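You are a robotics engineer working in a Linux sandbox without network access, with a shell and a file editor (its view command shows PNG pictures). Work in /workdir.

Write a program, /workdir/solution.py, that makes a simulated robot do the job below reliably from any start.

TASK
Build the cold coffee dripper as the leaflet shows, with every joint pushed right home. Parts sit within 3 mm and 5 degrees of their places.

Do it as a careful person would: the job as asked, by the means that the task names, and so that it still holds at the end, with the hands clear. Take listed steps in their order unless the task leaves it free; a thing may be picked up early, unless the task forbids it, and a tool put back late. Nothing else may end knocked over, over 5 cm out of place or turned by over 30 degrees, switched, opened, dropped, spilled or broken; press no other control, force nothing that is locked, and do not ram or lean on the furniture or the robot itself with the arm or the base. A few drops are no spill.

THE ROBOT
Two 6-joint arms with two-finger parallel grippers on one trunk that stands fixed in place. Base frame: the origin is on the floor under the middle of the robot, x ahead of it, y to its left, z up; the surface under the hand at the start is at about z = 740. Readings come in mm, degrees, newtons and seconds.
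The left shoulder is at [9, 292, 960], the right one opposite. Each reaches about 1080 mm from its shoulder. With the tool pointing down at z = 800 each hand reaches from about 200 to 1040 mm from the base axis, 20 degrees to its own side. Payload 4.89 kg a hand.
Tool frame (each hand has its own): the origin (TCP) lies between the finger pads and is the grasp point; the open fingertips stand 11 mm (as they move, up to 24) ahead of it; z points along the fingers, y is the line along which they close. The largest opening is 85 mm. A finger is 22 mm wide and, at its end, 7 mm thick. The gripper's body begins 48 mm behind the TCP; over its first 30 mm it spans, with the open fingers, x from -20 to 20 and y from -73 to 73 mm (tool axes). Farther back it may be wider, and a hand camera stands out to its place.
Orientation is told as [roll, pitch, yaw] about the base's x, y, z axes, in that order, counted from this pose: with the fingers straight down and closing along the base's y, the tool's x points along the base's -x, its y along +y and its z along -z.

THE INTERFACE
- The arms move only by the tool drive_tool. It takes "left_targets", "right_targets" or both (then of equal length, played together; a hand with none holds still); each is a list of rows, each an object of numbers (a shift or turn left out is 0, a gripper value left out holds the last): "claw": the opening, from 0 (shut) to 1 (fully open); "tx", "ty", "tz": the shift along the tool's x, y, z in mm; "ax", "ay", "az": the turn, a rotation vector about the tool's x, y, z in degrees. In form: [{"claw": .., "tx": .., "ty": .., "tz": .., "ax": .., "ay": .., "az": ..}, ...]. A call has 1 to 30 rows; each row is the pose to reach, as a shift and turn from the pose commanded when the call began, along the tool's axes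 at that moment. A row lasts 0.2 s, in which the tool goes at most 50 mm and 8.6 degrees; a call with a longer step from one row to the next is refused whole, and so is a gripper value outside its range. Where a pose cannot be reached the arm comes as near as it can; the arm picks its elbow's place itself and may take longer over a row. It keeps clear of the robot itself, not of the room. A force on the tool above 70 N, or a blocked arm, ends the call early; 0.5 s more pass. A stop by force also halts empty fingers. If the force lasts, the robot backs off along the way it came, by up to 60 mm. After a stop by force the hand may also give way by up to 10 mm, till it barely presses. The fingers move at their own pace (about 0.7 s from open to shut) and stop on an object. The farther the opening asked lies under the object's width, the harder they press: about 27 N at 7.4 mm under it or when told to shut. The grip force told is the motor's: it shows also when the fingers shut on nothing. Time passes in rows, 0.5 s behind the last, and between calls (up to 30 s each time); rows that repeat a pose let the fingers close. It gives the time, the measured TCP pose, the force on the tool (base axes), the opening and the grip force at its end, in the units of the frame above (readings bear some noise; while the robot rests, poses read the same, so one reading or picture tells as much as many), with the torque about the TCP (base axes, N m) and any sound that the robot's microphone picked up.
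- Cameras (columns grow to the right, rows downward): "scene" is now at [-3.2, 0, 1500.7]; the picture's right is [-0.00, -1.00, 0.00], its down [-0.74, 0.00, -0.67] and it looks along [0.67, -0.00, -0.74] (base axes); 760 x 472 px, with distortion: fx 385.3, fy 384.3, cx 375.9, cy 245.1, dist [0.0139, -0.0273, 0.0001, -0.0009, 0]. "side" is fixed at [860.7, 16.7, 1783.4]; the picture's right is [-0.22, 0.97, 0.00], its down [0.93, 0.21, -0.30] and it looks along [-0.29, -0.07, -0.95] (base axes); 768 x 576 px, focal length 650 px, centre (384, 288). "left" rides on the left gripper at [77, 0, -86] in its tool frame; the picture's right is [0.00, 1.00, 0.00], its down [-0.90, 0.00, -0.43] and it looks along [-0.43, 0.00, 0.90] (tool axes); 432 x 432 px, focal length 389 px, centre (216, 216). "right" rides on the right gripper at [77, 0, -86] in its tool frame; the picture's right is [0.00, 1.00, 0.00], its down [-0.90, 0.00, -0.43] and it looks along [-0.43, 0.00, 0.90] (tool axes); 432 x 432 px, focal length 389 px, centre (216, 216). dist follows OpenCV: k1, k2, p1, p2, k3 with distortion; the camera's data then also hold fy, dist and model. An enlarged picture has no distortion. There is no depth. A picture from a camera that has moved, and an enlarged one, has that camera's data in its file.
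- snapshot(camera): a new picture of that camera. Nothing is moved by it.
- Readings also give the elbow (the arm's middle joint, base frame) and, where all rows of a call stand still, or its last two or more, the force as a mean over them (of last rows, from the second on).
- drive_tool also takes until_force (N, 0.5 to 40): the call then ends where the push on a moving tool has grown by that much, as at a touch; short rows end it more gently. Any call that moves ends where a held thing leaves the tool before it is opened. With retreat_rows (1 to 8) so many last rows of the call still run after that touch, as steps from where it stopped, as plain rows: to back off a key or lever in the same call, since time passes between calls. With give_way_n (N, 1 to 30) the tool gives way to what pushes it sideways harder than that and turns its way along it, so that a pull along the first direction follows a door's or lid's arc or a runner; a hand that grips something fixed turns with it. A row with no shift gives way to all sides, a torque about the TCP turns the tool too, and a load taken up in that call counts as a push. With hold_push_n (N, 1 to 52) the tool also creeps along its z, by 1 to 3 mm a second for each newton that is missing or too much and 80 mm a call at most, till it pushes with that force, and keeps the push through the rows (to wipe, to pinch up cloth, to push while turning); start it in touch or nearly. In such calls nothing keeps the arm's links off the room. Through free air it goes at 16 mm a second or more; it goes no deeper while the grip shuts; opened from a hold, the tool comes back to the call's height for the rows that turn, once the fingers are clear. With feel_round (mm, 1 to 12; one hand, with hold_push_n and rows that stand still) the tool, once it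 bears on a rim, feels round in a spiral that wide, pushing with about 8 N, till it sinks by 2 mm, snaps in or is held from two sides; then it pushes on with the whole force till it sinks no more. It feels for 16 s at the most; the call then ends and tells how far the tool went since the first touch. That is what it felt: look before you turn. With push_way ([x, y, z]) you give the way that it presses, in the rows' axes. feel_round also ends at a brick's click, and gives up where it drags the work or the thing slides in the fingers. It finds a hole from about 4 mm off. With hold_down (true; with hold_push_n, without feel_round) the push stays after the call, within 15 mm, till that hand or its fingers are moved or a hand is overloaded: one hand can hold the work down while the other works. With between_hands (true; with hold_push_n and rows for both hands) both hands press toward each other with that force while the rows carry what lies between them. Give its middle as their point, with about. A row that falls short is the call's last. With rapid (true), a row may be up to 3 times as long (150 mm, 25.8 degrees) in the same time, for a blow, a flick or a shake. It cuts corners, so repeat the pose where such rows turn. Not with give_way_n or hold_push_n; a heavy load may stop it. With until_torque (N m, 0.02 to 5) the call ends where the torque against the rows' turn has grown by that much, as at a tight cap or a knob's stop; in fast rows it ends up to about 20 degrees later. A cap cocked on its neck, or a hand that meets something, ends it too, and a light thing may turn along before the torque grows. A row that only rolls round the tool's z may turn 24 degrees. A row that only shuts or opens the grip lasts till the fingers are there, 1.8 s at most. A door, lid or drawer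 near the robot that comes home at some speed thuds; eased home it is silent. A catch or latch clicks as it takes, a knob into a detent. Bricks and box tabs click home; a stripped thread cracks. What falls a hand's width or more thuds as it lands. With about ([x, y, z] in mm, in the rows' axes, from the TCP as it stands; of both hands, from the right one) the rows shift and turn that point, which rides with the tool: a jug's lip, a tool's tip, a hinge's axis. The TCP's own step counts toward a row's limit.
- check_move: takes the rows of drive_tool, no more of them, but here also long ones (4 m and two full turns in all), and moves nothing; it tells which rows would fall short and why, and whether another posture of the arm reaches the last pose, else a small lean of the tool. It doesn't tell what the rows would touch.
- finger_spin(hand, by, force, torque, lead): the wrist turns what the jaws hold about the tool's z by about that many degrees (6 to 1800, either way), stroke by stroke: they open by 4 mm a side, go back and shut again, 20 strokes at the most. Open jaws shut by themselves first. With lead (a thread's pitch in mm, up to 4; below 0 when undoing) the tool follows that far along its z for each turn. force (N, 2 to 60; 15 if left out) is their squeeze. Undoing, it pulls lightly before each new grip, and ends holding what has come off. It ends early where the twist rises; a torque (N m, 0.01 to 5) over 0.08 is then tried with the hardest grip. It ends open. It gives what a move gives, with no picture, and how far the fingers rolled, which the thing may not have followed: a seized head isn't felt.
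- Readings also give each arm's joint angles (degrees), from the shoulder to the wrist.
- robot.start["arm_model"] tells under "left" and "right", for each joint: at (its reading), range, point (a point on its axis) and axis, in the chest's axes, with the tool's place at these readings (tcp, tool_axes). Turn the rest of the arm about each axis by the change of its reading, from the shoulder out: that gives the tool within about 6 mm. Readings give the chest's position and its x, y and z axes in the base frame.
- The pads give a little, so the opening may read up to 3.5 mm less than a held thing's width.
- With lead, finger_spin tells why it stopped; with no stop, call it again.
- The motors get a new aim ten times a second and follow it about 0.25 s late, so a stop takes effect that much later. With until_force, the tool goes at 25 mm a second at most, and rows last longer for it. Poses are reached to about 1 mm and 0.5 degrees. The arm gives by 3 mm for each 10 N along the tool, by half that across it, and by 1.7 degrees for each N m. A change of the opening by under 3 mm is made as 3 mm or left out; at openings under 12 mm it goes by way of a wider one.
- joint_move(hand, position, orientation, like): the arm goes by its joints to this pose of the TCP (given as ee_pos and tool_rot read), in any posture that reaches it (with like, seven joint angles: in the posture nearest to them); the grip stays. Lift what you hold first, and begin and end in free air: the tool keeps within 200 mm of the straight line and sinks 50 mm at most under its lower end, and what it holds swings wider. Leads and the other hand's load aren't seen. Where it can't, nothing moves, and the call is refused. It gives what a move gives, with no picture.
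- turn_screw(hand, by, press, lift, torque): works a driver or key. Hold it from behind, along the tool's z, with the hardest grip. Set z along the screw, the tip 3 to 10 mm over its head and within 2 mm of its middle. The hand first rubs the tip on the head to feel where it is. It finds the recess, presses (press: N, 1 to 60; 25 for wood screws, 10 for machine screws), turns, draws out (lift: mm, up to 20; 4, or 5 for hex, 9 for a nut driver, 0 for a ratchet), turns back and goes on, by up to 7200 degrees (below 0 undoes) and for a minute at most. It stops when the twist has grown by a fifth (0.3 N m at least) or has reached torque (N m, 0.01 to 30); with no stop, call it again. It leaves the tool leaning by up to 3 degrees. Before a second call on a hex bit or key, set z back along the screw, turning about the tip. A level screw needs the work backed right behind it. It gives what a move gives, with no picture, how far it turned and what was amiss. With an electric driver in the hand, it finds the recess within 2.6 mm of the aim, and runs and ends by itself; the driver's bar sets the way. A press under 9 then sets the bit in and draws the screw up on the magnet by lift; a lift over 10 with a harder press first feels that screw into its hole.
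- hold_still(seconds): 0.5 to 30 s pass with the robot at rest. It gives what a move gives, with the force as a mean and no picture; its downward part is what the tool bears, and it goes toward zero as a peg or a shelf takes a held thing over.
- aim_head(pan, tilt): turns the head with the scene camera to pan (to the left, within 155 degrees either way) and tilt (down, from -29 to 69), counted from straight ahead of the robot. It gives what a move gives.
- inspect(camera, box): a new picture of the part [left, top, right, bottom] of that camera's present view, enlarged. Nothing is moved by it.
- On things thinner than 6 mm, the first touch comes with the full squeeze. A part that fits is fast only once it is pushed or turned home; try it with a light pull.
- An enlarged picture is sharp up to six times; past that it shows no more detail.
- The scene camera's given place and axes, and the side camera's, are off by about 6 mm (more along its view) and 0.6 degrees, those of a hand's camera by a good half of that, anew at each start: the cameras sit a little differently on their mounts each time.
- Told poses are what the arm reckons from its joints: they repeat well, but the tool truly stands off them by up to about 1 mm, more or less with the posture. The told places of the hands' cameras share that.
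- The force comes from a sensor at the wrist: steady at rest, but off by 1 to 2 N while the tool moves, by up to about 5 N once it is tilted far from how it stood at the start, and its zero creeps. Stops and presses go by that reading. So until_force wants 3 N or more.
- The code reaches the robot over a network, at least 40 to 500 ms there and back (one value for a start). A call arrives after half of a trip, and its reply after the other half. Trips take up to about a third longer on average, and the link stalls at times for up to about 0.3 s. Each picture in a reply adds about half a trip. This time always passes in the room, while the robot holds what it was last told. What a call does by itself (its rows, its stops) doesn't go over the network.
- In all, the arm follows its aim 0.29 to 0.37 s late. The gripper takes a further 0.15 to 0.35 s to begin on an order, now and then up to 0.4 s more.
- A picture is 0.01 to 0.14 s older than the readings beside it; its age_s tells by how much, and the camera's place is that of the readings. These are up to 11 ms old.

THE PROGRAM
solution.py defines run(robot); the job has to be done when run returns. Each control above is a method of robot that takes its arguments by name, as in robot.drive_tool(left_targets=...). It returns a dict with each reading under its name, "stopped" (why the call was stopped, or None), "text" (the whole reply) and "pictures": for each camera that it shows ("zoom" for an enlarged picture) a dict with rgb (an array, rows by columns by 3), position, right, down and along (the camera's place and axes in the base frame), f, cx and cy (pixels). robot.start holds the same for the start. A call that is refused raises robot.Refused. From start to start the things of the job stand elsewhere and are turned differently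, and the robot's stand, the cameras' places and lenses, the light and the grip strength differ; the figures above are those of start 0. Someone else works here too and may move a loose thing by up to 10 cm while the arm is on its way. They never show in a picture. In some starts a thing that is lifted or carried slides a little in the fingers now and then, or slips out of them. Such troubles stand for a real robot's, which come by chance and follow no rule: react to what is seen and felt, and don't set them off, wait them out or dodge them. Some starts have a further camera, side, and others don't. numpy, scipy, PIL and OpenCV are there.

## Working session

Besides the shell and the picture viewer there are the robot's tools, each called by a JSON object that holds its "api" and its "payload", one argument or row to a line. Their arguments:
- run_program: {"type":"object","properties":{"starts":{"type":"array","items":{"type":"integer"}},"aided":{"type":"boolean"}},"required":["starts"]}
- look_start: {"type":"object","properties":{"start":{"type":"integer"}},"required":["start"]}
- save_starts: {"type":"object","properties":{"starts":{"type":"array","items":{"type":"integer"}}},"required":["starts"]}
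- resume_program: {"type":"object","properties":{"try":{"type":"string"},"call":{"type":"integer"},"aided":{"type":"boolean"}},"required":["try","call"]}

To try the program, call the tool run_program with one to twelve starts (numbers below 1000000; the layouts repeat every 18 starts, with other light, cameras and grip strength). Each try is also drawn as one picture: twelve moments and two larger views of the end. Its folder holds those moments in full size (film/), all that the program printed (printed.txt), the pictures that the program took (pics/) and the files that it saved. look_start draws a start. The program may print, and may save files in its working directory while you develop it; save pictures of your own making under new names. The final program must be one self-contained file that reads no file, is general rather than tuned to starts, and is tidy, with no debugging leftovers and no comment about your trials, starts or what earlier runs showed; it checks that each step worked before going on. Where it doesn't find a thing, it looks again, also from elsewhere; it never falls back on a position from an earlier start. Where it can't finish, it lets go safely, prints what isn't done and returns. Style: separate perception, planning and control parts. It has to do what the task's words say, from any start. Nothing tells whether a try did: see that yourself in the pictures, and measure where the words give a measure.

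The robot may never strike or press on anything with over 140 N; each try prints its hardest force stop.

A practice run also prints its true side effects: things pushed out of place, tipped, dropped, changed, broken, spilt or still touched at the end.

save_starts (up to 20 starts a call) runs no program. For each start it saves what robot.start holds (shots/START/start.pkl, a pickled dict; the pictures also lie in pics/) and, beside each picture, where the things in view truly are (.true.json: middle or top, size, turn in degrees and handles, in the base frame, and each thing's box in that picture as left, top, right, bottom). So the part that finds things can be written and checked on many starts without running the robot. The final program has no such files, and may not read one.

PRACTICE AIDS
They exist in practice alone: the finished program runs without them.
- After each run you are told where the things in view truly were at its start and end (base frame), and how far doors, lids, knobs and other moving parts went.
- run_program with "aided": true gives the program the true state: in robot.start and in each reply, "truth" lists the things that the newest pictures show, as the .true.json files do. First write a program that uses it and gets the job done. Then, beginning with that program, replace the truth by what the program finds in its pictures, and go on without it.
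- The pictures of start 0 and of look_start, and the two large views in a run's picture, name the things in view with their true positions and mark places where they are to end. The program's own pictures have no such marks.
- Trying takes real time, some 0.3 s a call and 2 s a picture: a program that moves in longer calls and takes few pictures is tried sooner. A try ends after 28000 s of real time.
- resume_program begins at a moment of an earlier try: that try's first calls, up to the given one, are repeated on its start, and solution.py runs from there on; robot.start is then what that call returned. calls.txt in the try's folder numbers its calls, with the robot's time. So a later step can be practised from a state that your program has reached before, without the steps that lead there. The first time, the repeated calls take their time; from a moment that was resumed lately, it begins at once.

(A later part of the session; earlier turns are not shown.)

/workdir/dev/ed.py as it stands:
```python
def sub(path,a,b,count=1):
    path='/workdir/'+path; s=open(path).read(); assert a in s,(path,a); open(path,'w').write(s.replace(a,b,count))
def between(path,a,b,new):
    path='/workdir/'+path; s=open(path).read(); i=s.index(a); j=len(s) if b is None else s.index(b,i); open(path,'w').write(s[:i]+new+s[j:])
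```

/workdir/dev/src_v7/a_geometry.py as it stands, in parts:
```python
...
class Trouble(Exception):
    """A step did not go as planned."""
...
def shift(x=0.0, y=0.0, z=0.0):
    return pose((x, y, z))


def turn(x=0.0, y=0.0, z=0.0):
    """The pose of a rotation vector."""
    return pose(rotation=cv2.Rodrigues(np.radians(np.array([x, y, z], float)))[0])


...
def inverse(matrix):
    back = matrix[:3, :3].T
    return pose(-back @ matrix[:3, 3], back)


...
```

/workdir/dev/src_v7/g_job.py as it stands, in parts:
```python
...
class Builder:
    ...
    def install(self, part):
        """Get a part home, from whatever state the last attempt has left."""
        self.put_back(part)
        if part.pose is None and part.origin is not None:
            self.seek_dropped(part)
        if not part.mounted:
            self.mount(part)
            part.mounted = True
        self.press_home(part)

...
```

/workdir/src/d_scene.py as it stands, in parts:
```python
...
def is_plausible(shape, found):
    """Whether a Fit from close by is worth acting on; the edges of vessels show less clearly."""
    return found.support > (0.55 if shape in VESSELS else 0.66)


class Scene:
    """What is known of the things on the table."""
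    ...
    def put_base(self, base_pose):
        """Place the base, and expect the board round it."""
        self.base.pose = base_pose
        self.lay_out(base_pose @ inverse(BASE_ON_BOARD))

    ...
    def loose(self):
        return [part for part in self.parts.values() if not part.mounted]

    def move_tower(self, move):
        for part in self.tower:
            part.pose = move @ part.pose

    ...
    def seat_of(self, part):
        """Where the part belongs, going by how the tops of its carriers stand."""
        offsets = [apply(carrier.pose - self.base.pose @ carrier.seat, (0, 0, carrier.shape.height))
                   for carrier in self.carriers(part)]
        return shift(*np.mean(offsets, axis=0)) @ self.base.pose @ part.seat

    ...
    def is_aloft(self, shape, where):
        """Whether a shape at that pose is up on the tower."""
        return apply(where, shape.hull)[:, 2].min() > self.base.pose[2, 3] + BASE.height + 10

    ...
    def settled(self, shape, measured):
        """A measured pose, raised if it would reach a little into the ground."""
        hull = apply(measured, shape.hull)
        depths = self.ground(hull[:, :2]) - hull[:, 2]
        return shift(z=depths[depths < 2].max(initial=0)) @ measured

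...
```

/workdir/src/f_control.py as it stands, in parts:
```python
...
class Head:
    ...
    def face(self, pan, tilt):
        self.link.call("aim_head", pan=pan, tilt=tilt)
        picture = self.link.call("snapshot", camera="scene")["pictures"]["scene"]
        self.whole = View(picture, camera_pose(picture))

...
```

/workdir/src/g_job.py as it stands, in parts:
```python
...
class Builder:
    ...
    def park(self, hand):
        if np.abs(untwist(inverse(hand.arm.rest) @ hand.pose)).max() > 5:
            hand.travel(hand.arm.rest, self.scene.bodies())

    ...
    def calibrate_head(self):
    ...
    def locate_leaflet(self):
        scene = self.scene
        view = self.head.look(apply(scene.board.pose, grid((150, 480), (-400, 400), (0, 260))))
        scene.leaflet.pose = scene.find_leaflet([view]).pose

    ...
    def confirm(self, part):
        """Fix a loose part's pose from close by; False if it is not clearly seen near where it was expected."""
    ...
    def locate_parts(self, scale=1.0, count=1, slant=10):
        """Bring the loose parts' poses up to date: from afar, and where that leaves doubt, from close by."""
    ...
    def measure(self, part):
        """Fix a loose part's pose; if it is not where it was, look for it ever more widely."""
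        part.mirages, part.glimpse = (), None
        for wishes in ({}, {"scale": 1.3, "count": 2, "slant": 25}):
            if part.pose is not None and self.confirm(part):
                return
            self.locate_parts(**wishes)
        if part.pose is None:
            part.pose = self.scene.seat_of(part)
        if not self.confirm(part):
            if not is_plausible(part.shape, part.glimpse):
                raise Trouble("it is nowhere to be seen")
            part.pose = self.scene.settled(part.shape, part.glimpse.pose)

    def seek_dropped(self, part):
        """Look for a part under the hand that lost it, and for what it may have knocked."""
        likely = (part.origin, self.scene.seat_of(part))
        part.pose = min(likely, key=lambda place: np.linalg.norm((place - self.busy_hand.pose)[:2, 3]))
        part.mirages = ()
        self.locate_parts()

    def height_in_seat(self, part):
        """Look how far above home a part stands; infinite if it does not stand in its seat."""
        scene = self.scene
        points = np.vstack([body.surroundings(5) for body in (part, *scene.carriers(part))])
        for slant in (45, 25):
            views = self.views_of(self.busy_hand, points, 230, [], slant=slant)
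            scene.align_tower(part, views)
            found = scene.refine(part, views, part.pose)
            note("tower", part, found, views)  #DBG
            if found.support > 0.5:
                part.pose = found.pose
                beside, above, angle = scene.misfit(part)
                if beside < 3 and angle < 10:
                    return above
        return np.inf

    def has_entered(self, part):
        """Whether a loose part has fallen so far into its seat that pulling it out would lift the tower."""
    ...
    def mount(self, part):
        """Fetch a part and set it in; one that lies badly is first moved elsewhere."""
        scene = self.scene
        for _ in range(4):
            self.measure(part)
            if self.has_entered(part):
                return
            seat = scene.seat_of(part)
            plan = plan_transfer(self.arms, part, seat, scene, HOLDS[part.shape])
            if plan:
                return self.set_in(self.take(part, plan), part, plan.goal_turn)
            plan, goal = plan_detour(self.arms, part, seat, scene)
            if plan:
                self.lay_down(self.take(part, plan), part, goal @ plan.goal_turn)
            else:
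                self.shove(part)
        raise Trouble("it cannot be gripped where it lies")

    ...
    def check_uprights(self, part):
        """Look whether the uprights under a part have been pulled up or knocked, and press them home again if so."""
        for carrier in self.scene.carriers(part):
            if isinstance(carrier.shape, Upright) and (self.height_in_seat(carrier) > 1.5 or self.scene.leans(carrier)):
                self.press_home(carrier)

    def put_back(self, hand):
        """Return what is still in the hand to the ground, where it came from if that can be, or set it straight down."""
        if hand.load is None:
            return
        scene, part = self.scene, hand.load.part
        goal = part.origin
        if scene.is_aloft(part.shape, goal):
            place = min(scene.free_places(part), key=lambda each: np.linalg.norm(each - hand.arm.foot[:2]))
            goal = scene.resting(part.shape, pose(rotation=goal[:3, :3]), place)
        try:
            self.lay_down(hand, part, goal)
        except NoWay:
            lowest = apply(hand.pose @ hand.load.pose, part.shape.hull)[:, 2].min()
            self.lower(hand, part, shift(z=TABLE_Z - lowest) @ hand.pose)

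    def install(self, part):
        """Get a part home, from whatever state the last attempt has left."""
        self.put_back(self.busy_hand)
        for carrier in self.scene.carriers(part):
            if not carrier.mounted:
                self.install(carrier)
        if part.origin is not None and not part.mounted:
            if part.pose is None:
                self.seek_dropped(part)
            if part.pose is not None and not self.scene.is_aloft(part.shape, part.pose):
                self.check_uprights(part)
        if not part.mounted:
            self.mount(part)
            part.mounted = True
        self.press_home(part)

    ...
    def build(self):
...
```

```bash
cd /workdir && python3 - <<'E'
import sys; sys.path.insert(0,'dev')
from ed import *
sub('src/g_job.py','"""Return what is still in the hand to the ground, where it came from if that can be, or set it straight down."""','"""Lay down what is still in the hand: where it came from, else in a free place, else straight below."""')
E
cp /tmp/cal145.pkl dev/cal145.pkl; cat > dev/hook_r145.py <<'E'
def _resume(robot):
    M,BP=pickle.load(open('/workdir/dev/cal145.pkl','rb'))
    st=dict(pickle.load(open('/workdir/shots/0/start.pkl','rb'))); st.update({k:v for k,v in robot.start.items() if k!='pictures'})
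    st['pictures']={s:robot.snapshot(camera=s)['pictures'][s] for s in('left','right')}
    robot.start=st; b=Builder(robot); s=b.scene; s.put_base(BP)
    for p in s.loose[:8]: p.pose=BP@p.seat; p.mounted=True; p.origin=p.pose
    for h in b.hands: h.mount=M[h.side]
    for h in b.hands: b.park(h)
    b.head.face(0,50); b.calibrate_head(); b.locate_leaflet()
    if robot.start['time_s']>1150: s.move_tower(shift(551.8,101.5,BP[2,3])@turn(z=1)@inverse(BP))
    s.parts['narrow plank'].origin=shift(640,-55,750)@turn(z=89)
    b.busy_hand=b.hands[1]; b.prepare=lambda:None; b.inspect_dripper=lambda:[]
    old=Scene.loose; first=[[s.parts['narrow plank']]]
    Scene.loose=property(lambda self: first.pop() if first else old.fget(self))
    global persist; _p=persist; persist=lambda n,st,attempts: _p(n,st,4)
    b.build()
_run=_resume
E
python3 dev/build.py log r145; sed -n '412,420p;530,540p' runs/031_start145/calls.txt | tr '\n' ';'
```

```text
412 888.0 s inspect;413 890.5 s drive_tool;414 892.6 s drive_tool;415 898.2 s drive_tool;416 900.5 s hold_still;417 905.8 s drive_tool;418 907.3 s drive_tool;419 907.5 s inspect;420 907.9 s inspect;530 1155.8 s inspect;531 1163.3 s drive_tool;532 1163.5 s snapshot;533 1166.4 s drive_tool;534 1167.9 s drive_tool;535 1170.2 s hold_still;536 1175.5 s drive_tool;537 1176.6 s drive_tool;538 1176.9 s inspect;539 1177.3 s inspect;540 1177.7 s inspect;
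```

{"api": "resume_program", "payload": {
  "try": "031_start145",
  "call": 418,
  "aided": true
}}

```text
start 145: the program ran to its end; ended at 2898 s after 462 calls; force stops 0; side effects: none; picture: runs/032_start145/film.png
truly, at the start (base frame, mm): dripper base middle [543.0, 97.0, 761.0], turned -89.0 degrees; coffee beaker middle [441.0, 155.0, 786.0], turned 18.0 degrees; tall upright middle [511.0, 346.0, 807.0], turned -89.0 degrees; tall upright middle [510.0, 416.0, 807.0], turned -89.0 degrees; wide plank middle [637.0, 283.0, 756.0], turned 146.0 degrees; short upright middle [516.0, -154.0, 801.0], turned -89.0 degrees; short upright middle [516.0, -224.0, 801.0], turned -89.0 degrees; narrow plank middle [640.0, -55.0, 756.0], turned 179.0 degrees; filter cup middle [693.0, 439.0, 775.0], turned 154.0 degrees; drip spreader middle [636.0, -224.0, 762.0], turned -108.0 degrees; drip tank middle [707.0, -147.0, 792.0], turned -96.0 degrees; drip tank lid middle [408.0, -113.0, 762.0], turned -82.0 degrees; coffee dripper leaflet middle [892.0, 166.0, 873.0], turned -94.0 degrees; coffee dripper parts board middle [573.0, 97.0, 756.0], turned -89.0 degrees
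truly, at the end (base frame, mm): dripper base middle [544.0, 97.0, 761.0], turned -89.0 degrees; coffee beaker middle [544.0, 96.0, 802.0], turned 13.0 degrees; tall upright middle [545.0, 35.0, 816.0], turned -89.0 degrees; tall upright middle [543.0, 159.0, 816.0], turned -89.0 degrees; wide plank middle [544.0, 97.0, 866.0], turned 91.0 degrees; short upright middle [544.0, 139.0, 910.0], turned -89.0 degrees; short upright middle [545.0, 55.0, 910.0], turned -90.0 degrees; narrow plank middle [553.0, 97.0, 960.0], turned -88.0 degrees; filter cup middle [544.0, 97.0, 883.0], turned 34.0 degrees; drip spreader middle [545.0, 97.0, 921.0], turned -83.0 degrees; drip tank middle [707.0, -147.0, 792.0], turned -96.0 degrees; drip tank lid middle [408.0, -113.0, 761.0], turned -82.0 degrees
Trouble with the narrow plank: it is nowhere to be seen.
Trouble with the narrow plank: it is nowhere to be seen.
Trouble with the narrow plank: it is nowhere to be seen.
Trouble with the narrow plank: it is nowhere to be seen.
Stopped: gave up on the narrow plank. Not done: narrow plank, tank, lid.
```

```bash
cd /workdir && cut -c1-210 runs/032_start145/log.txt | head -50
```

```text
 941.6 c25 survey 
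 941.6 c25 find check narrow plank 0.03 at [641.3 -52.4 755.8] tilt 0.9 err [  88.3 -149.4 -204.2] true tilt 24
 950.3 c29 measure narrow plank 0.34 at [633.5  -5.2 808.5] tilt 128.7 err [  80.5 -102.2 -151.5] true tilt 24 moved [-11.2  49.8  62.2]
 950.3 c29 find usual_attitudes lid 0.82 at [ 407.2 -114.   761.5] tilt 22.5 err [-0.8 -1.   0.5] true tilt 22
 950.3 c29 find usual_attitudes tank 0.73 at [ 707.3 -147.2  793.1] tilt 0.5 err [ 0.3 -0.2  1.1] true tilt 0
 950.3 c29 find usual_attitudes narrow plank 0.26 at [ 751.9 -154.2  759.7] tilt 5.6 err [ 198.9 -251.2 -200.3] true tilt 24
 950.3 c29 find all_attitudes narrow plank 0.46 at [778.8 121.3 821.7] tilt 97.4 err [ 225.8   24.3 -138.3] true tilt 24
 998.6 c35 measure narrow plank 0.71 at [790.  152.4 819. ] tilt 88.7 err [ 237.    55.4 -141. ] true tilt 24 moved [ 4.6 37.3 -3.6]
1020.6 c39 measure narrow plank 0.60 at [802.1 114.3 817.9] tilt 89.3 err [ 249.1   17.3 -142.1] true tilt 24 moved [ 24.  -38.8  -1.1]
1020.6 c39 find usual_attitudes narrow plank 0.00 None
1020.6 c39 find all_attitudes narrow plank 0.58 at [358.6 223.5 818. ] tilt 60.7 err [-194.4  126.5 -142. ] true tilt 24
1060.6 c43 measure narrow plank 0.68 at [383.3 190.1 826.5] tilt 72.0 err [-169.7   93.1 -133.5] true tilt 24 moved [ 24.2 -33.3   9.6]
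1084.9 c47 measure narrow plank 0.55 at [390.8 178.2 831.8] tilt 77.9 err [-162.2   81.2 -128.2] true tilt 24 moved [  7.4 -11.9   5.9]
1084.9 c47 find usual_attitudes narrow plank 0.00 None
1084.9 c47 find all_attitudes narrow plank 0.55 at [373.9 259.7 814.5] tilt 119.3 err [-179.1  162.7 -145.5] true tilt 24
1122.9 c51 measure narrow plank 0.60 at [352.3 231.  793. ] tilt 98.8 err [-200.7  134.  -167. ] true tilt 24 moved [-20.9 -28.8 -23.6]
1171.8 c71 survey 
1171.8 c71 find check tank 0.73 at [ 707.4 -147.2  792.9] tilt 0.5 err [ 0.4 -0.2  0.9] true tilt 0
1171.8 c71 find check lid 0.83 at [ 407.3 -114.   761.4] tilt 22.6 err [-0.7 -1.   0.4] true tilt 22
1171.8 c71 find usual_attitudes narrow plank 0.00 None
1171.8 c71 find all_attitudes narrow plank 0.52 at [358.5 236.3 818. ] tilt 60.8 err [-194.5  139.3 -142. ] true tilt 24
1215.1 c76 measure narrow plank 0.57 at [388.5 287.7 807.9] tilt 72.0 err [-164.5  190.7 -152.1] true tilt 24 moved [29.5 51.5 -9. ]
1215.1 c76 find usual_attitudes narrow plank 0.00 None
1215.1 c76 find all_attitudes narrow plank 0.52 at [765.1 133.1 801. ] tilt 120.4 err [ 212.1   36.1 -159. ] true tilt 24
1254.8 c80 measure narrow plank 0.66 at [767.1 105.5 790. ] tilt 122.9 err [ 214.1    8.5 -170. ] true tilt 24 moved [  1.9 -27.6 -10.8]
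1254.8 c80 find usual_attitudes narrow plank 0.00 None
1254.8 c80 find all_attitudes narrow plank 0.52 at [ 366.4 -167.3  812. ] tilt 103.1 err [-186.6 -264.3 -148. ] true tilt 24
1298.8 c85 measure narrow plank 0.64 at [ 400.8 -198.8  776.2] tilt 67.5 err [-152.2 -295.8 -183.8] true tilt 24 moved [ 34.7 -31.5 -39.4]
1385.2 c119 survey 
1385.2 c119 find check tank 0.77 at [ 707.5 -147.4  793.2] tilt 0.8 err [ 0.5 -0.4  1.2] true tilt 0
1385.2 c119 find check lid 0.85 at [ 406.9 -114.1  761.9] tilt 22.1 err [-1.1 -1.1  0.9] true tilt 22
1385.2 c119 find usual_attitudes narrow plank 0.23 at [505.1 373.4 756.1] tilt 8.1 err [ -47.9  276.4 -203.9] true tilt 24
1385.2 c119 find all_attitudes narrow plank 0.76 at [ 555.4 -522.9  799.6] tilt 46.6 err [   2.4 -619.9 -160.4] true tilt 24
1422.6 c123 measure narrow plank 0.26 at [ 551.8 -537.2  804.6] tilt 53.3 err [  -1.2 -634.2 -155.4] true tilt 24 moved [ -4.1 -14.9   5.5]
1422.6 c123 PRINT Trouble with the narrow plank: it is nowhere to be seen.
1469.6 c143 survey 
1469.6 c143 find check narrow plank 0.03 at [640.  -52.  755.9] tilt 0.9 err [  87.  -149.  -204.1] true tilt 24
1469.6 c143 find check tank 0.72 at [ 707.9 -147.3  792.6] tilt 0.7 err [ 0.9 -0.3  0.6] true tilt 0
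1469.6 c143 find check lid 0.78 at [ 407.5 -114.1  761.2] tilt 22.5 err [-0.5 -1.1  0.2] true tilt 22
1478.5 c147 measure narrow plank 0.37 at [608.2 -40.5 832.9] tilt 59.4 err [  55.2 -137.5 -127.1] true tilt 24 moved [-32.7   9.4  79.8]
1478.5 c147 find usual_attitudes narrow plank 0.00 None
1478.5 c147 find all_attitudes narrow plank 0.58 at [778.4 124.2 822.1] tilt 99.5 err [ 225.4   27.2 -137.9] true tilt 24
1526.7 c153 measure narrow plank 0.71 at [789.6 149.1 820.7] tilt 88.7 err [ 236.6   52.1 -139.3] true tilt 24 moved [ 4.8 31.2 -2.5]
1548.3 c157 measure narrow plank 0.69 at [792.  143.2 819.3] tilt 90.9 err [ 239.    46.2 -140.7] true tilt 24 moved [ 2.4 -5.9 -1.2]
1548.3 c157 find usual_attitudes narrow plank 0.00 None
1548.3 c157 find all_attitudes narrow plank 0.58 at [358.8 219.5 817.9] tilt 60.7 err [-194.2  122.5 -142.1] true tilt 24
1588.4 c161 measure narrow plank 0.65 at [383.8 230.  824.1] tilt 72.1 err [-169.2  133.  -135.9] true tilt 24 moved [24.5 10.5  7.4]
1588.4 c161 find usual_attitudes narrow plank 0.00 None
1588.4 c161 find all_attitudes narrow plank 0.54 at [749.6 120.6 823.8] tilt 121.4 err [ 196.6   23.6 -136.2] true tilt 24
1627.9 c165 measure narrow plank 0.68 at [729.9  91.  846. ] tilt 122.8 err [ 176.9   -6.  -114. ] true tilt 24 moved [-19.7 -29.5  22.4]
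```

```bash
cd /workdir && python3 - <<'E'
import sys; sys.path.insert(0,'dev')
from ed import *
sub('src/g_job.py','''        if part.pose is None:
            part.pose = self.scene.seat_of(part)
        if not self.confirm(part):
            if not is_plausible(part.shape, part.glimpse):
                raise Trouble("it is nowhere to be seen")
            part.pose = self.scene.settled(part.shape, part.glimpse.pose)
''','''        for guess in (part.pose, self.scene.seat_of(part)):
            part.pose = guess
            if guess is not None and self.confirm(part):
                return
        if not is_plausible(part.shape, part.glimpse):
            raise Trouble("it is nowhere to be seen")
        part.pose = self.scene.settled(part.shape, part.glimpse.pose)
''')
between('src/g_job.py','    def seek_dropped(self, part):','    def height_in_seat','''    def seek_dropped(self, part):
        """Look for a part at the nearer end of its way and all round, and for what it may have knocked.

        If it is not found, it is next expected at the other end.
        """
        ends = (part.origin, self.scene.seat_of(part))
        nearer, farther = sorted(ends, key=lambda end: np.linalg.norm((end - self.busy_hand.pose)[:2, 3]))
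        part.pose, part.mirages = nearer, ()
        self.locate_parts()
        if part.pose is None:
            part.pose = farther

''')
sub('src/g_job.py','''        if part.origin is not None and not part.mounted:
            if part.pose is None:
                self.seek_dropped(part)
            if part.pose is not None and not self.scene.is_aloft(part.shape, part.pose):
                self.check_uprights(part)
''','''        if part.pose is None and part.origin is not None:
            self.seek_dropped(part)
''')
sub('src/g_job.py','''            if self.has_entered(part):
                return
''','''            if self.has_entered(part):
                return
            if part.origin is not None and not scene.is_aloft(part.shape, part.pose):
                self.check_uprights(part)
''')
E
awk 'length>120' src/*.py; python3 dev/build.py log r145
```

```text
(no output)
```

{"api": "resume_program", "payload": {
  "try": "031_start145",
  "call": 418,
  "aided": true
}}

```text
start 145: the program ran to its end; ended at 1820 s after 353 calls; force stops 0; side effects: none; picture: runs/033_start145/film.png
truly, at the start (base frame, mm): dripper base middle [543.0, 97.0, 761.0], turned -89.0 degrees; coffee beaker middle [441.0, 155.0, 786.0], turned 18.0 degrees; tall upright middle [511.0, 346.0, 807.0], turned -89.0 degrees; tall upright middle [510.0, 416.0, 807.0], turned -89.0 degrees; wide plank middle [637.0, 283.0, 756.0], turned 146.0 degrees; short upright middle [516.0, -154.0, 801.0], turned -89.0 degrees; short upright middle [516.0, -224.0, 801.0], turned -89.0 degrees; narrow plank middle [640.0, -55.0, 756.0], turned 179.0 degrees; filter cup middle [693.0, 439.0, 775.0], turned 154.0 degrees; drip spreader middle [636.0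, -224.0, 762.0], turned -108.0 degrees; drip tank middle [707.0, -147.0, 792.0], turned -96.0 degrees; drip tank lid middle [408.0, -113.0, 762.0], turned -82.0 degrees; coffee dripper leaflet middle [892.0, 166.0, 873.0], turned -94.0 degrees; coffee dripper parts board middle [573.0, 97.0, 756.0], turned -89.0 degrees
truly, at the end (base frame, mm): dripper base middle [544.0, 96.0, 761.0], turned -89.0 degrees; coffee beaker middle [545.0, 96.0, 802.0], turned 13.0 degrees; tall upright middle [545.0, 34.0, 816.0], turned -89.0 degrees; tall upright middle [544.0, 158.0, 816.0], turned -89.0 degrees; wide plank middle [545.0, 96.0, 866.0], turned 91.0 degrees; short upright middle [545.0, 138.0, 910.0], turned -89.0 degrees; short upright middle [546.0, 54.0, 910.0], turned -89.0 degrees; narrow plank middle [545.0, 96.0, 954.0], turned -89.0 degrees; filter cup middle [545.0, 96.0, 883.0], turned 34.0 degrees; drip spreader middle [545.0, 96.0, 921.0], turned -83.0 degrees; drip tank middle [707.0, -147.0, 792.0], turned -96.0 degrees; drip tank lid middle [406.0, -114.0, 761.0], turned -82.0 degrees
Trouble with the narrow plank: it does not go into its seat.
The dripper is built.
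```

{"api": "resume_program", "payload": {
  "try": "031_start145",
  "call": 537,
  "aided": true
}}

```text
start 145: the program ran to its end; ended at 2115 s after 290 calls; force stops 0; side effects: none; picture: runs/034_start145/film.png
truly, at the start (base frame, mm): dripper base middle [543.0, 97.0, 761.0], turned -89.0 degrees; coffee beaker middle [441.0, 155.0, 786.0], turned 18.0 degrees; tall upright middle [511.0, 346.0, 807.0], turned -89.0 degrees; tall upright middle [510.0, 416.0, 807.0], turned -89.0 degrees; wide plank middle [637.0, 283.0, 756.0], turned 146.0 degrees; short upright middle [516.0, -154.0, 801.0], turned -89.0 degrees; short upright middle [516.0, -224.0, 801.0], turned -89.0 degrees; narrow plank middle [640.0, -55.0, 756.0], turned 179.0 degrees; filter cup middle [693.0, 439.0, 775.0], turned 154.0 degrees; drip spreader middle [636.0, -224.0, 762.0], turned -108.0 degrees; drip tank middle [707.0, -147.0, 792.0], turned -96.0 degrees; drip tank lid middle [408.0, -113.0, 762.0], turned -82.0 degrees; coffee dripper leaflet middle [892.0, 166.0, 873.0], turned -94.0 degrees; coffee dripper parts board middle [573.0, 97.0, 756.0], turned -89.0 degrees
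truly, at the end (base frame, mm): dripper base middle [549.0, 133.0, 761.0], turned -87.0 degrees; coffee beaker middle [550.0, 133.0, 802.0], turned 16.0 degrees; tall upright middle [553.0, 67.0, 816.0], turned -87.0 degrees; tall upright middle [546.0, 194.0, 816.0], turned -87.0 degrees; wide plank middle [550.0, 124.0, 872.0], turned 93.0 degrees; short upright middle [675.0, 287.0, 755.0], turned 173.0 degrees; short upright middle [553.0, 79.0, 912.0], turned -87.0 degrees; narrow plank middle [474.0, 554.0, 746.0], turned -178.0 degrees; filter cup middle [550.0, 122.0, 889.0], turned 37.0 degrees; drip spreader middle [550.0, 119.0, 926.0], turned -80.0 degrees; drip tank middle [707.0, -147.0, 792.0], turned -96.0 degrees; drip tank lid middle [407.0, -113.0, 761.0], turned -82.0 degrees
Trouble with the narrow plank: it does not stand in its seat.
Trouble with the narrow plank: the left hand did not arrive (the arm fell short).
Trouble with the narrow plank: the left hand did not arrive (the arm fell short).
Trouble with the narrow plank: it cannot be made out in the fingers.
Stopped: gave up on the narrow plank. Not done: left short upright, narrow plank, tank, lid.
```

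```bash
cd /workdir && ls runs | tail -20 && wc -l src/* && diff -r dev/src_v7 src
```

```text
029_start132
029_start133
029_start134
029_start135
030_start118
030_start129
030_start131
030_start132
031_start145
031_start146
031_start147
031_start148
031_start149
031_start150
031_start151
031_start152
031_start153
032_start145
033_start145
034_start145
  274 src/a_geometry.py
  164 src/b_kit.py
  296 src/c_perception.py
  310 src/d_scene.py
  330 src/e_planning.py
  162 src/f_control.py
  494 src/g_job.py
 2030 total
diff -r dev/src_v7/d_scene.py src/d_scene.py
114a115,118
>     def is_aloft(self, shape, where):
>         """Whether a shape at that pose is up on the tower."""
>         return apply(where, shape.hull)[:, 2].min() > self.base.pose[2, 3] + BASE.height + 10
> 
diff -r dev/src_v7/e_planning.py src/e_planning.py
266a267,276
> def plan_unjamming(part, seat):
>     """For a part that is caught askew on its joint, the pose in line with the joint and just clear of it; else None."""
>     offset = part.middle - apply(seat, part.shape.middle)
>     seats = [seat @ turn(z=yaw) for yaw in equal_yaws(part.shape)]
>     angles = [np.linalg.norm(untwist(inverse(each) @ part.pose)[3:]) for each in seats]
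>     if np.linalg.norm(offset) < part.entry + 8 and min(angles) < 25:
>         return shift(z=max(offset[2], part.entry) + 2) @ seats[np.argmin(angles)]
>     return None
> 
> 
diff -r dev/src_v7/f_control.py src/f_control.py
54c54
<     """What a hand holds, with its pose in the tool's frame and its width."""
---
>     """The part that a hand holds, with its pose in the tool's frame and its width."""
55a56
>     part: Part = None
diff -r dev/src_v7/g_job.py src/g_job.py
171,176c171,177
<         if part.pose is None:
<             part.pose = self.scene.seat_of(part)
<         if not self.confirm(part):
<             if not is_plausible(part.shape, part.glimpse):
<                 raise Trouble("it is nowhere to be seen")
<             part.pose = self.scene.settled(part.shape, part.glimpse.pose)
---
>         for guess in (part.pose, self.scene.seat_of(part)):
>             part.pose = guess
>             if guess is not None and self.confirm(part):
>                 return
>         if not is_plausible(part.shape, part.glimpse):
>             raise Trouble("it is nowhere to be seen")
>         part.pose = self.scene.settled(part.shape, part.glimpse.pose)
179,182c180,186
<         """Look for a part under the hand that lost it, and for what it may have knocked."""
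<         likely = (part.origin, self.scene.seat_of(part))
<         part.pose = min(likely, key=lambda place: np.linalg.norm((place - self.busy_hand.pose)[:2, 3]))
<         part.mirages = ()
---
>         """Look for a part at the nearer end of its way and all round, and for what it may have knocked.
> 
>         If it is not found, it is next expected at the other end.
>         """
>         ends = (part.origin, self.scene.seat_of(part))
>         nearer, farther = sorted(ends, key=lambda end: np.linalg.norm((end - self.busy_hand.pose)[:2, 3]))
>         part.pose, part.mirages = nearer, ()
183a188,189
>         if part.pose is None:
>             part.pose = farther
254c260,263
<         hand.load, part.origin, part.pose = Load(part.shape, held, hand.opening), part.pose, None
---
>         clear = plan_unjamming(part, self.scene.seat_of(part))
>         hand.load, part.origin, part.pose = Load(part.shape, held, hand.opening, part), part.pose, None
>         if clear is not None:
>             hand.move(clear @ inverse(held), step=1, until_force=12)
345a355,356
>             if part.origin is not None and not scene.is_aloft(part.shape, part.pose):
>                 self.check_uprights(part)
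401,409c412,431
<     def put_back(self, part):
<         """Return a part that is still in the hand to where it was taken from, or else set it straight down."""
<         hand = self.busy_hand
<         if hand.load is not None:
<             try:
<                 self.lay_down(hand, part, part.origin)
<             except NoWay:
<                 lowest = apply(hand.pose @ hand.load.pose, part.shape.hull)[:, 2].min()
<                 self.lower(hand, part, shift(z=TABLE_Z - lowest) @ hand.pose)
---
>     def check_uprights(self, part):
>         """Look whether the uprights under a part have been pulled up or knocked, and press them home again if so."""
>         for carrier in self.scene.carriers(part):
>             if isinstance(carrier.shape, Upright) and (self.height_in_seat(carrier) > 1.5 or self.scene.leans(carrier)):
>                 self.press_home(carrier)
> 
>     def put_back(self, hand):
>         """Lay down what is still in the hand: where it came from, else in a free place, else straight below."""
>         if hand.load is None:
>             return
>         scene, part = self.scene, hand.load.part
>         goal = part.origin
>         if scene.is_aloft(part.shape, goal):
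>             place = min(scene.free_places(part), key=lambda each: np.linalg.norm(each - hand.arm.foot[:2]))
>             goal = scene.resting(part.shape, pose(rotation=goal[:3, :3]), place)
>         try:
>             self.lay_down(hand, part, goal)
>         except NoWay:
>             lowest = apply(hand.pose @ hand.load.pose, part.shape.hull)[:, 2].min()
>             self.lower(hand, part, shift(z=TABLE_Z - lowest) @ hand.pose)
413c435,438
<         self.put_back(part)
---
>         self.put_back(self.busy_hand)
>         for carrier in self.scene.carriers(part):
>             if not carrier.mounted:
>                 self.install(carrier)
448c473,474
<             print(f"Stopped: {trouble}. Not done: {', '.join(part.name for part in undone) or 'the last look'}.")
---
>             names = [name for name, part in self.scene.parts.items() if part in undone or not part.mounted]
>             print(f"Stopped: {trouble}. Not done: {', '.join(names) or 'the last look'}.")
451,452c477
<                 if hand.load is not None:
<                     self.put_back(undone[0])
---
>                 self.put_back(hand)
```

```bash
cd /workdir && cut -c1-210 runs/034_start145/log.txt | head -150; ls runs/034_start145
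```

```text
1183.3 c13 SOUND ['heard: thud']
1207.9 c26 survey 
1207.9 c26 find check narrow plank 0.03 at [643.5 -55.3 757.6] tilt 2.2 err [ 169.5 -609.3   11.6] true tilt 0
1216.6 c30 measure narrow plank 0.59 at [629.1 -17.3 830.4] tilt 62.7 err [ 155.1 -571.3   84.4] true tilt 0 moved [-12.5  32.6  77.7]
1216.6 c30 find usual_attitudes lid 0.51 at [ 393.4 -116.2  759.6] tilt 20.9 err [-13.6  -3.2  -1.4] true tilt 21
1216.6 c30 find all_attitudes narrow plank 0.67 at [780.1 294.6 802.3] tilt 107.2 err [ 306.1 -259.4   56.3] true tilt 0
1216.6 c30 find all_attitudes lid 0.60 at [780.1 288.4 777.9] tilt 42.5 err [373.1 401.4  16.9] true tilt 21
1216.6 c30 find all_attitudes tank 0.55 at [794.9 283.4 805.8] tilt 136.0 err [ 87.9 430.4  13.8] true tilt 0
1264.2 c36 measure narrow plank 0.58 at [829.1 346.3 816.7] tilt 66.5 err [ 355.1 -207.7   70.7] true tilt 0 moved [55.2 53.  10.2]
1285.1 c40 measure lid 0.63 at [819.  323.1 772. ] tilt 42.8 err [412.  436.1  11. ] true tilt 21 moved [55.9 38.  -5.9]
1295.8 c44 measure tank 0.34 at [806.5 290.5 808.7] tilt 153.1 err [ 99.5 437.5  16.7] true tilt 0 moved [-34.2   0.   10.3]
1295.8 c44 find usual_attitudes lid 0.51 at [ 393.4 -116.2  759.6] tilt 20.9 err [-13.6  -3.2  -1.4] true tilt 21
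1295.8 c44 find all_attitudes narrow plank 0.55 at [357.4 217.1 812.7] tilt 60.9 err [-116.6 -336.9   66.7] true tilt 0
1295.8 c44 find all_attitudes lid 0.54 at [ 395.3 -116.6  756.2] tilt 21.8 err [-11.7  -3.6  -4.8] true tilt 21
1295.8 c44 find all_attitudes tank 0.47 at [ 707.4 -146.9  777.3] tilt 12.7 err [  0.4   0.1 -14.7] true tilt 0
1335.0 c48 measure narrow plank 0.60 at [354.4 204.1 783.1] tilt 95.6 err [-119.6 -349.9   37.1] true tilt 0 moved [ -3.8 -13.  -26.1]
1367.0 c54 measure lid 0.86 at [ 407.4 -114.   761.6] tilt 20.9 err [ 0.4 -1.   0.6] true tilt 21 moved [11.9  2.3  5.3]
1374.7 c58 measure lid 0.88 at [ 407.4 -114.2  761.8] tilt 21.3 err [ 0.4 -1.2  0.8] true tilt 21 moved [ 0.  -0.1 -0. ]
1383.8 c62 measure tank 0.74 at [ 707.1 -147.3  792.8] tilt 0.2 err [ 0.1 -0.3  0.8] true tilt 0 moved [-2.7 -9.3 14.5]
1402.6 c66 measure tank 0.80 at [ 707.  -147.4  792.6] tilt 0.2 err [ 0.  -0.4  0.6] true tilt 0 moved [ 0.2 -0.2 -0.5]
1402.6 c66 find usual_attitudes narrow plank 0.47 at [474.9 553.5 746.8] tilt 0.8 err [ 0.9 -0.5  0.8] true tilt 0
1402.6 c66 find all_attitudes narrow plank 0.53 at [366.2 -55.8 813.4] tilt 119.0 err [-107.8 -609.8   67.4] true tilt 0
1441.5 c70 measure narrow plank 0.65 at [374.2 -36.2 819.5] tilt 106.8 err [ -99.8 -590.2   73.5] true tilt 0 moved [-3.  19.6  4.8]
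1472.3 c76 measure narrow plank 0.44 at [528.9  87.2 921.9] tilt 136.2 err [  54.9 -466.8  175.9] true tilt 0 moved [-19.6 -16.7 -22.4]
1523.5 c97 survey 
1523.5 c97 find check tank 0.45 at [ 707.8 -146.2  792.2] tilt 0.8 err [0.8 0.8 0.2] true tilt 0
1523.5 c97 find check lid 0.42 at [ 407.3 -114.2  763. ] tilt 21.9 err [ 0.3 -1.2  2. ] true tilt 21
1531.2 c101 measure tank 0.78 at [ 707.9 -146.8  792.1] tilt 0.1 err [0.9 0.2 0.1] true tilt 0 moved [ 0.7  0.6 -1. ]
1540.9 c105 measure lid 0.87 at [ 407.8 -113.7  761.6] tilt 21.2 err [ 0.8 -0.7  0.6] true tilt 21 moved [ 0.4  0.4 -0.3]
1540.9 c105 find usual_attitudes narrow plank 0.78 at [472.6 551.1 756.5] tilt 1.6 err [-1.4 -2.9 10.5] true tilt 0
1565.1 c110 measure narrow plank 0.73 at [474.9 552.8 746.9] tilt 4.2 err [ 0.9 -1.2  0.9] true tilt 0 moved [ 2.3  1.1 -9.6]
1589.1 c114 align 0.47 [3.  0.1 0.5] yaw -0.1
1589.1 c114 tower left short upright 0.26 off [18.3  4.2 -2.   8.9 -7.4  4.9] at [566.5 140.1 908.1] tilt 11.5 err [ 19.5 -35.9  -7.9] true tilt 45
1598.3 c118 align 0.61 [-1.5  0.   1.7] yaw 0.7
1598.3 c118 tower left short upright 0.35 off [-1.3  9.1  5.6 -1.5 -2.   1.4] at [548.7 153.9 918.4] tilt 2.5 err [  1.7 -22.1   2.4] true tilt 45
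1605.7 c122 align 0.44 [-0.  -0.3 -0.5] yaw 0.4
1605.7 c122 tower left short upright 0.35 off [-0.6  6.1  3.9 -6.7 -2.3 -2.1] at [548.8 155.1 915.8] tilt 7.1 err [  1.8 -20.9  -0.2] true tilt 45
1615.4 c126 align 0.41 [-0.7  0.4 -0.8] yaw 0.6
1615.4 c126 tower left short upright 0.37 off [-4.6 -2.1 -5.   9.4 -8.5  0.9] at [539.3 132.9 905.2] tilt 12.7 err [ -7.7 -43.1 -10.8] true tilt 45
1615.4 c126 PRINT Trouble with the narrow plank: it does not stand in its seat.
1628.2 c131 measure left short upright 0.77 at [546.7 174.4 917.1] tilt 45.3 err [-0.3 -1.6  1.1] true tilt 45 moved [-0.5 -4.2 20.3]
1647.6 c135 measure left short upright 0.68 at [546.1 175.9 918.3] tilt 45.6 err [-0.9 -0.1  2.3] true tilt 45 moved [-0.8  1.3  1.3]
1691.5 c155 survey 
1691.5 c155 find check narrow plank 0.55 at [475.7 551.2 751.9] tilt 3.4 err [ 1.7 -2.8  5.9] true tilt 0
1691.5 c155 find check tank 0.45 at [ 707.4 -146.7  792.6] tilt 0.4 err [0.4 0.3 0.6] true tilt 0
1691.5 c155 find check lid 0.43 at [ 407.5 -113.9  763. ] tilt 22.0 err [ 0.5 -0.9  2. ] true tilt 21
1704.0 c160 measure narrow plank 0.75 at [474.9 552.7 747.2] tilt 4.2 err [ 0.9 -1.3  1.2] true tilt 0 moved [ 0.1 -0.1 -1.6]
1718.6 c165 measure tank 0.71 at [ 707.6 -147.2  792.8] tilt 0.4 err [ 0.6 -0.2  0.8] true tilt 0 moved [-0.4 -0.7 -0.3]
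1728.2 c169 measure lid 0.75 at [ 407.8 -113.7  761.3] tilt 21.2 err [ 0.8 -0.7  0.3] true tilt 21 moved [-0.   0.2 -0.6]
1728.2 c169 find usual_attitudes left short upright 0.33 at [508.9 385.9 755.1] tilt 86.0 err [ -38.1  209.9 -160.9] true tilt 45
1728.2 c169 find all_attitudes left short upright 0.77 at [774.4 291.1 774.4] tilt 124.9 err [ 227.4  115.1 -141.6] true tilt 45
1772.3 c174 measure left short upright 0.11 at [783.1 280.5 779.8] tilt 126.8 err [ 236.1  104.5 -136.2] true tilt 45 moved [13.9 -8.   6.8]
1850.9 c207 survey 
1850.9 c207 find check narrow plank 0.59 at [475.1 552.6 750.1] tilt 4.1 err [ 1.1 -1.4  4.1] true tilt 0
1850.9 c207 find check tank 0.45 at [ 707.1 -146.1  792.1] tilt 1.2 err [0.1 0.9 0.1] true tilt 0
1850.9 c207 find check lid 0.52 at [ 406.6 -114.8  762.1] tilt 21.2 err [-0.4 -1.8  1.1] true tilt 21
1862.7 c212 measure narrow plank 0.74 at [474.7 553.  747. ] tilt 3.4 err [ 0.7 -1.   1. ] true tilt 0 moved [-0.2  0.4 -1.9]
1877.3 c217 measure tank 0.78 at [ 707.9 -147.   792.8] tilt 0.0 err [ 0.9 -0.   0.8] true tilt 0 moved [ 0.4  0.4 -0.3]
1887.0 c221 measure lid 0.82 at [ 407.9 -113.6  761.5] tilt 21.2 err [ 0.9 -0.6  0.5] true tilt 21 moved [ 0.1  0.  -0.4]
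1887.0 c221 find usual_attitudes left short upright 0.35 at [ 673.8 -147.5  756.5] tilt 88.1 err [ 119.8 -203.5 -156.5] true tilt 6
1887.0 c221 find all_attitudes left short upright 0.83 at [ 576.7 -522.2  783.4] tilt 131.9 err [  22.7 -578.2 -129.6] true tilt 6
1926.5 c225 measure left short upright 0.36 at [ 575.9 -534.2  786.9] tilt 129.8 err [  21.9 -590.2 -126.1] true tilt 6 moved [ -2.8 -15.5   2.2]
1955.5 c231 measure left short upright 0.77 at [546.8 174.3 917.1] tilt 45.2 err [-0.2 -1.7  1.1] true tilt 45 moved [-0.4 -4.3 20.3]
1975.3 c235 measure left short upright 0.68 at [546.3 174.9 917.1] tilt 45.2 err [-0.7 -1.1  1.1] true tilt 45 moved [-0.4  0.6  0.1]
1975.3 c235 plan left short upright L cost 4.2 lean 15 w 44 tooltilt 31 open 71
1993.4 c238 recheck left short upright 0.87 at [545.4 176.3 918.1] tilt 46.0 err [-1.6  0.3  2.1] true tilt 45 moved [-0.7  0.2  0.1]
1998.9 c241 recheck left short upright 0.83 at [545.5 176.1 917.8] tilt 46.3 err [-1.5  0.1  1.8] true tilt 45 moved [ 0.2 -0.4 -0.1]
2001.6 c242 gripped left short upright 44.1 27.5 [ 2.6 -1.5 -0.1]
2007.2 c245 slide slid 0.84 fast 0.13 [-3.6 -1.   2.8  0.1 13.2  0.1]
2007.2 c245 held left short upright w 44.1 sup 0.84 slid [-3.6 -1.   2.8  0.1 13.2  0.1]
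2010.4 c246 PRINT Trouble with the narrow plank: the left hand did not arrive (the arm fell short).
2014.8 c247 PRINT Trouble with the narrow plank: the left hand did not arrive (the arm fell short).
2017.0 c249 slide slid 0.91 fast 0.59 [-1.4 -0.  -8.5  0.1  3.1  0. ]
2017.0 c249 held left short upright w 44.1 sup 0.91 slid [-1.4 -0.  -8.5  0.1  3.1  0. ]
2024.2 c252 opened at [672.8 303.6 808.6] w 58.0 F [ 2.9 -2.3  0.8]
2036.9 c258 measure left short upright 0.87 at [674.8 289.4 756.4] tilt 89.8 err [-0.2  0.4  1.4] true tilt 90 moved [-5.2 95.5  2.7]
2056.6 c262 measure left short upright 0.78 at [674.7 289.3 756.4] tilt 89.7 err [-0.3  0.3  1.4] true tilt 90 moved [-0.2 -0.2 -0.3]
2056.6 c262 plan left short upright L cost 9.3 lean 45 w 44 tooltilt 45 open 71
2063.1 c265 recheck left short upright 0.92 at [674.4 288.  756.8] tilt 89.6 err [-0.6 -1.   1.8] true tilt 90 moved [-0.3 -1.3 -0.1]
2068.5 c268 recheck left short upright 0.86 at [674.3 288.3 756.8] tilt 89.6 err [-0.7 -0.7  1.8] true tilt 90 moved [ 0.1  0.3 -0.2]
2071.1 c269 gripped left short upright 44.1 28.2 [-0.3  0.5 -1.3]
2081.2 c273 slide slid 0.88 fast 0.13 [-8.2 -0.9 -3.7  0.5 -2.5  0. ]
2081.2 c273 held left short upright w 44.1 sup 0.88 slid [-8.2 -0.9 -3.7  0.5 -2.5  0. ]
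2084.0 c275 slide slid 0.81 fast 0.04 [  1.8   0.1  -4.5   0.3 -22.2  -0.2]
2084.0 c275 held left short upright w 44.1 sup 0.81 slid [  1.8   0.1  -4.5   0.3 -22.2  -0.2]
2087.4 c277 slide slid 0.56 fast 0.14 [ -7.4   0.1 -12.3   0.    1.9  -0. ]
2087.4 c277 held left short upright w 44.1 sup 0.56 slid [ -7.4   0.1 -12.3   0.    1.9  -0. ]
2090.1 c279 slide slid 0.47 fast 0.06 [ -5.    0.1 -10.1  -0.1  -3.2   0. ]
2090.1 c279 held left short upright w 44.1 sup 0.47 slid [ -5.    0.1 -10.1  -0.1  -3.2   0. ]
2090.1 c279 PRINT Trouble with the narrow plank: it cannot be made out in the fingers.
2090.1 c279 PRINT Stopped: gave up on the narrow plank. Not done: left short upright, narrow plank, tank, lid.
2098.1 c282 slide slid 0.52 fast 0.48 [ 0.4 -0.  -0.  -0.  -0.4  0. ]
2098.1 c282 held left short upright w 44.1 sup 0.48 slid [ 0. -0.  0. -0. -0.  0.]
2105.1 c285 opened at [676.  296.6 777.6] w 58.0 F [-0.9  0.5 -1.3]
2115.0 c288 END cpu 736.45354648
calls.txt
film
film.png
log.pkl
log.txt
pics
printed.txt
solution.py
```

```bash
cd /workdir && cat runs/034_start145/printed.txt | cut -c1-220 | head -40; head -40 runs/034_start145/calls.txt | cut -c1-200; wc -l runs/034_start145/calls.txt runs/034_start145/log.txt; cat dev/hook_r145.py
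```

```text
Trouble with the narrow plank: it does not stand in its seat.
Trouble with the narrow plank: the left hand did not arrive (the arm fell short).
Trouble with the narrow plank: the left hand did not arrive (the arm fell short).
Trouble with the narrow plank: it cannot be made out in the fingers.
Stopped: gave up on the narrow plank. Not done: left short upright, narrow plank, tank, lid.
1 3.2 s drive_tool
2 6.9 s drive_tool
3 8.2 s aim_head
4 8.5 s snapshot
5 8.9 s inspect
6 14.1 s drive_tool
7 14.4 s snapshot
8 17.8 s drive_tool
9 18.1 s snapshot
10 22.1 s drive_tool
11 22.4 s snapshot
12 26.6 s drive_tool
13 26.9 s snapshot
14 29.7 s drive_tool
15 30.0 s snapshot
16 33.7 s drive_tool
17 33.9 s snapshot
18 37.4 s drive_tool
19 37.6 s snapshot
20 44.4 s drive_tool
21 47.7 s drive_tool
22 52.4 s drive_tool
23 52.7 s snapshot
24 56.1 s drive_tool
25 56.4 s snapshot
26 60.2 s drive_tool
27 60.5 s snapshot
28 64.8 s drive_tool
29 65.0 s snapshot
30 67.7 s drive_tool
31 68.0 s snapshot
32 71.7 s drive_tool
33 72.0 s snapshot
34 75.2 s drive_tool
35 75.5 s snapshot
36 82.1 s drive_tool
37 84.8 s drive_tool
38 85.2 s inspect
39 85.9 s inspect
40 86.8 s inspect
  827 runs/034_start145/calls.txt
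   95 runs/034_start145/log.txt
  922 total
def _resume(robot):
    M,BP=pickle.load(open('/workdir/dev/cal145.pkl','rb'))
    st=dict(pickle.load(open('/workdir/shots/0/start.pkl','rb'))); st.update({k:v for k,v in robot.start.items() if k!='pictures'})
    st['pictures']={s:robot.snapshot(camera=s)['pictures'][s] for s in('left','right')}
    robot.start=st; b=Builder(robot); s=b.scene; s.put_base(BP)
    for p in s.loose[:8]: p.pose=BP@p.seat; p.mounted=True; p.origin=p.pose
    for h in b.hands: h.mount=M[h.side]
    for h in b.hands: b.park(h)
    b.head.face(0,50); b.calibrate_head(); b.locate_leaflet()
    if robot.start['time_s']>1150: s.move_tower(shift(551.8,101.5,BP[2,3])@turn(z=1)@inverse(BP))
    s.parts['narrow plank'].origin=shift(640,-55,750)@turn(z=89)
    b.busy_hand=b.hands[1]; b.prepare=lambda:None; b.inspect_dripper=lambda:[]
    old=Scene.loose; first=[[s.parts['narrow plank']]]
    Scene.loose=property(lambda self: first.pop() if first else old.fget(self))
    global persist; _p=persist; persist=lambda n,st,attempts: _p(n,st,4)
    b.build()
_run=_resume
```

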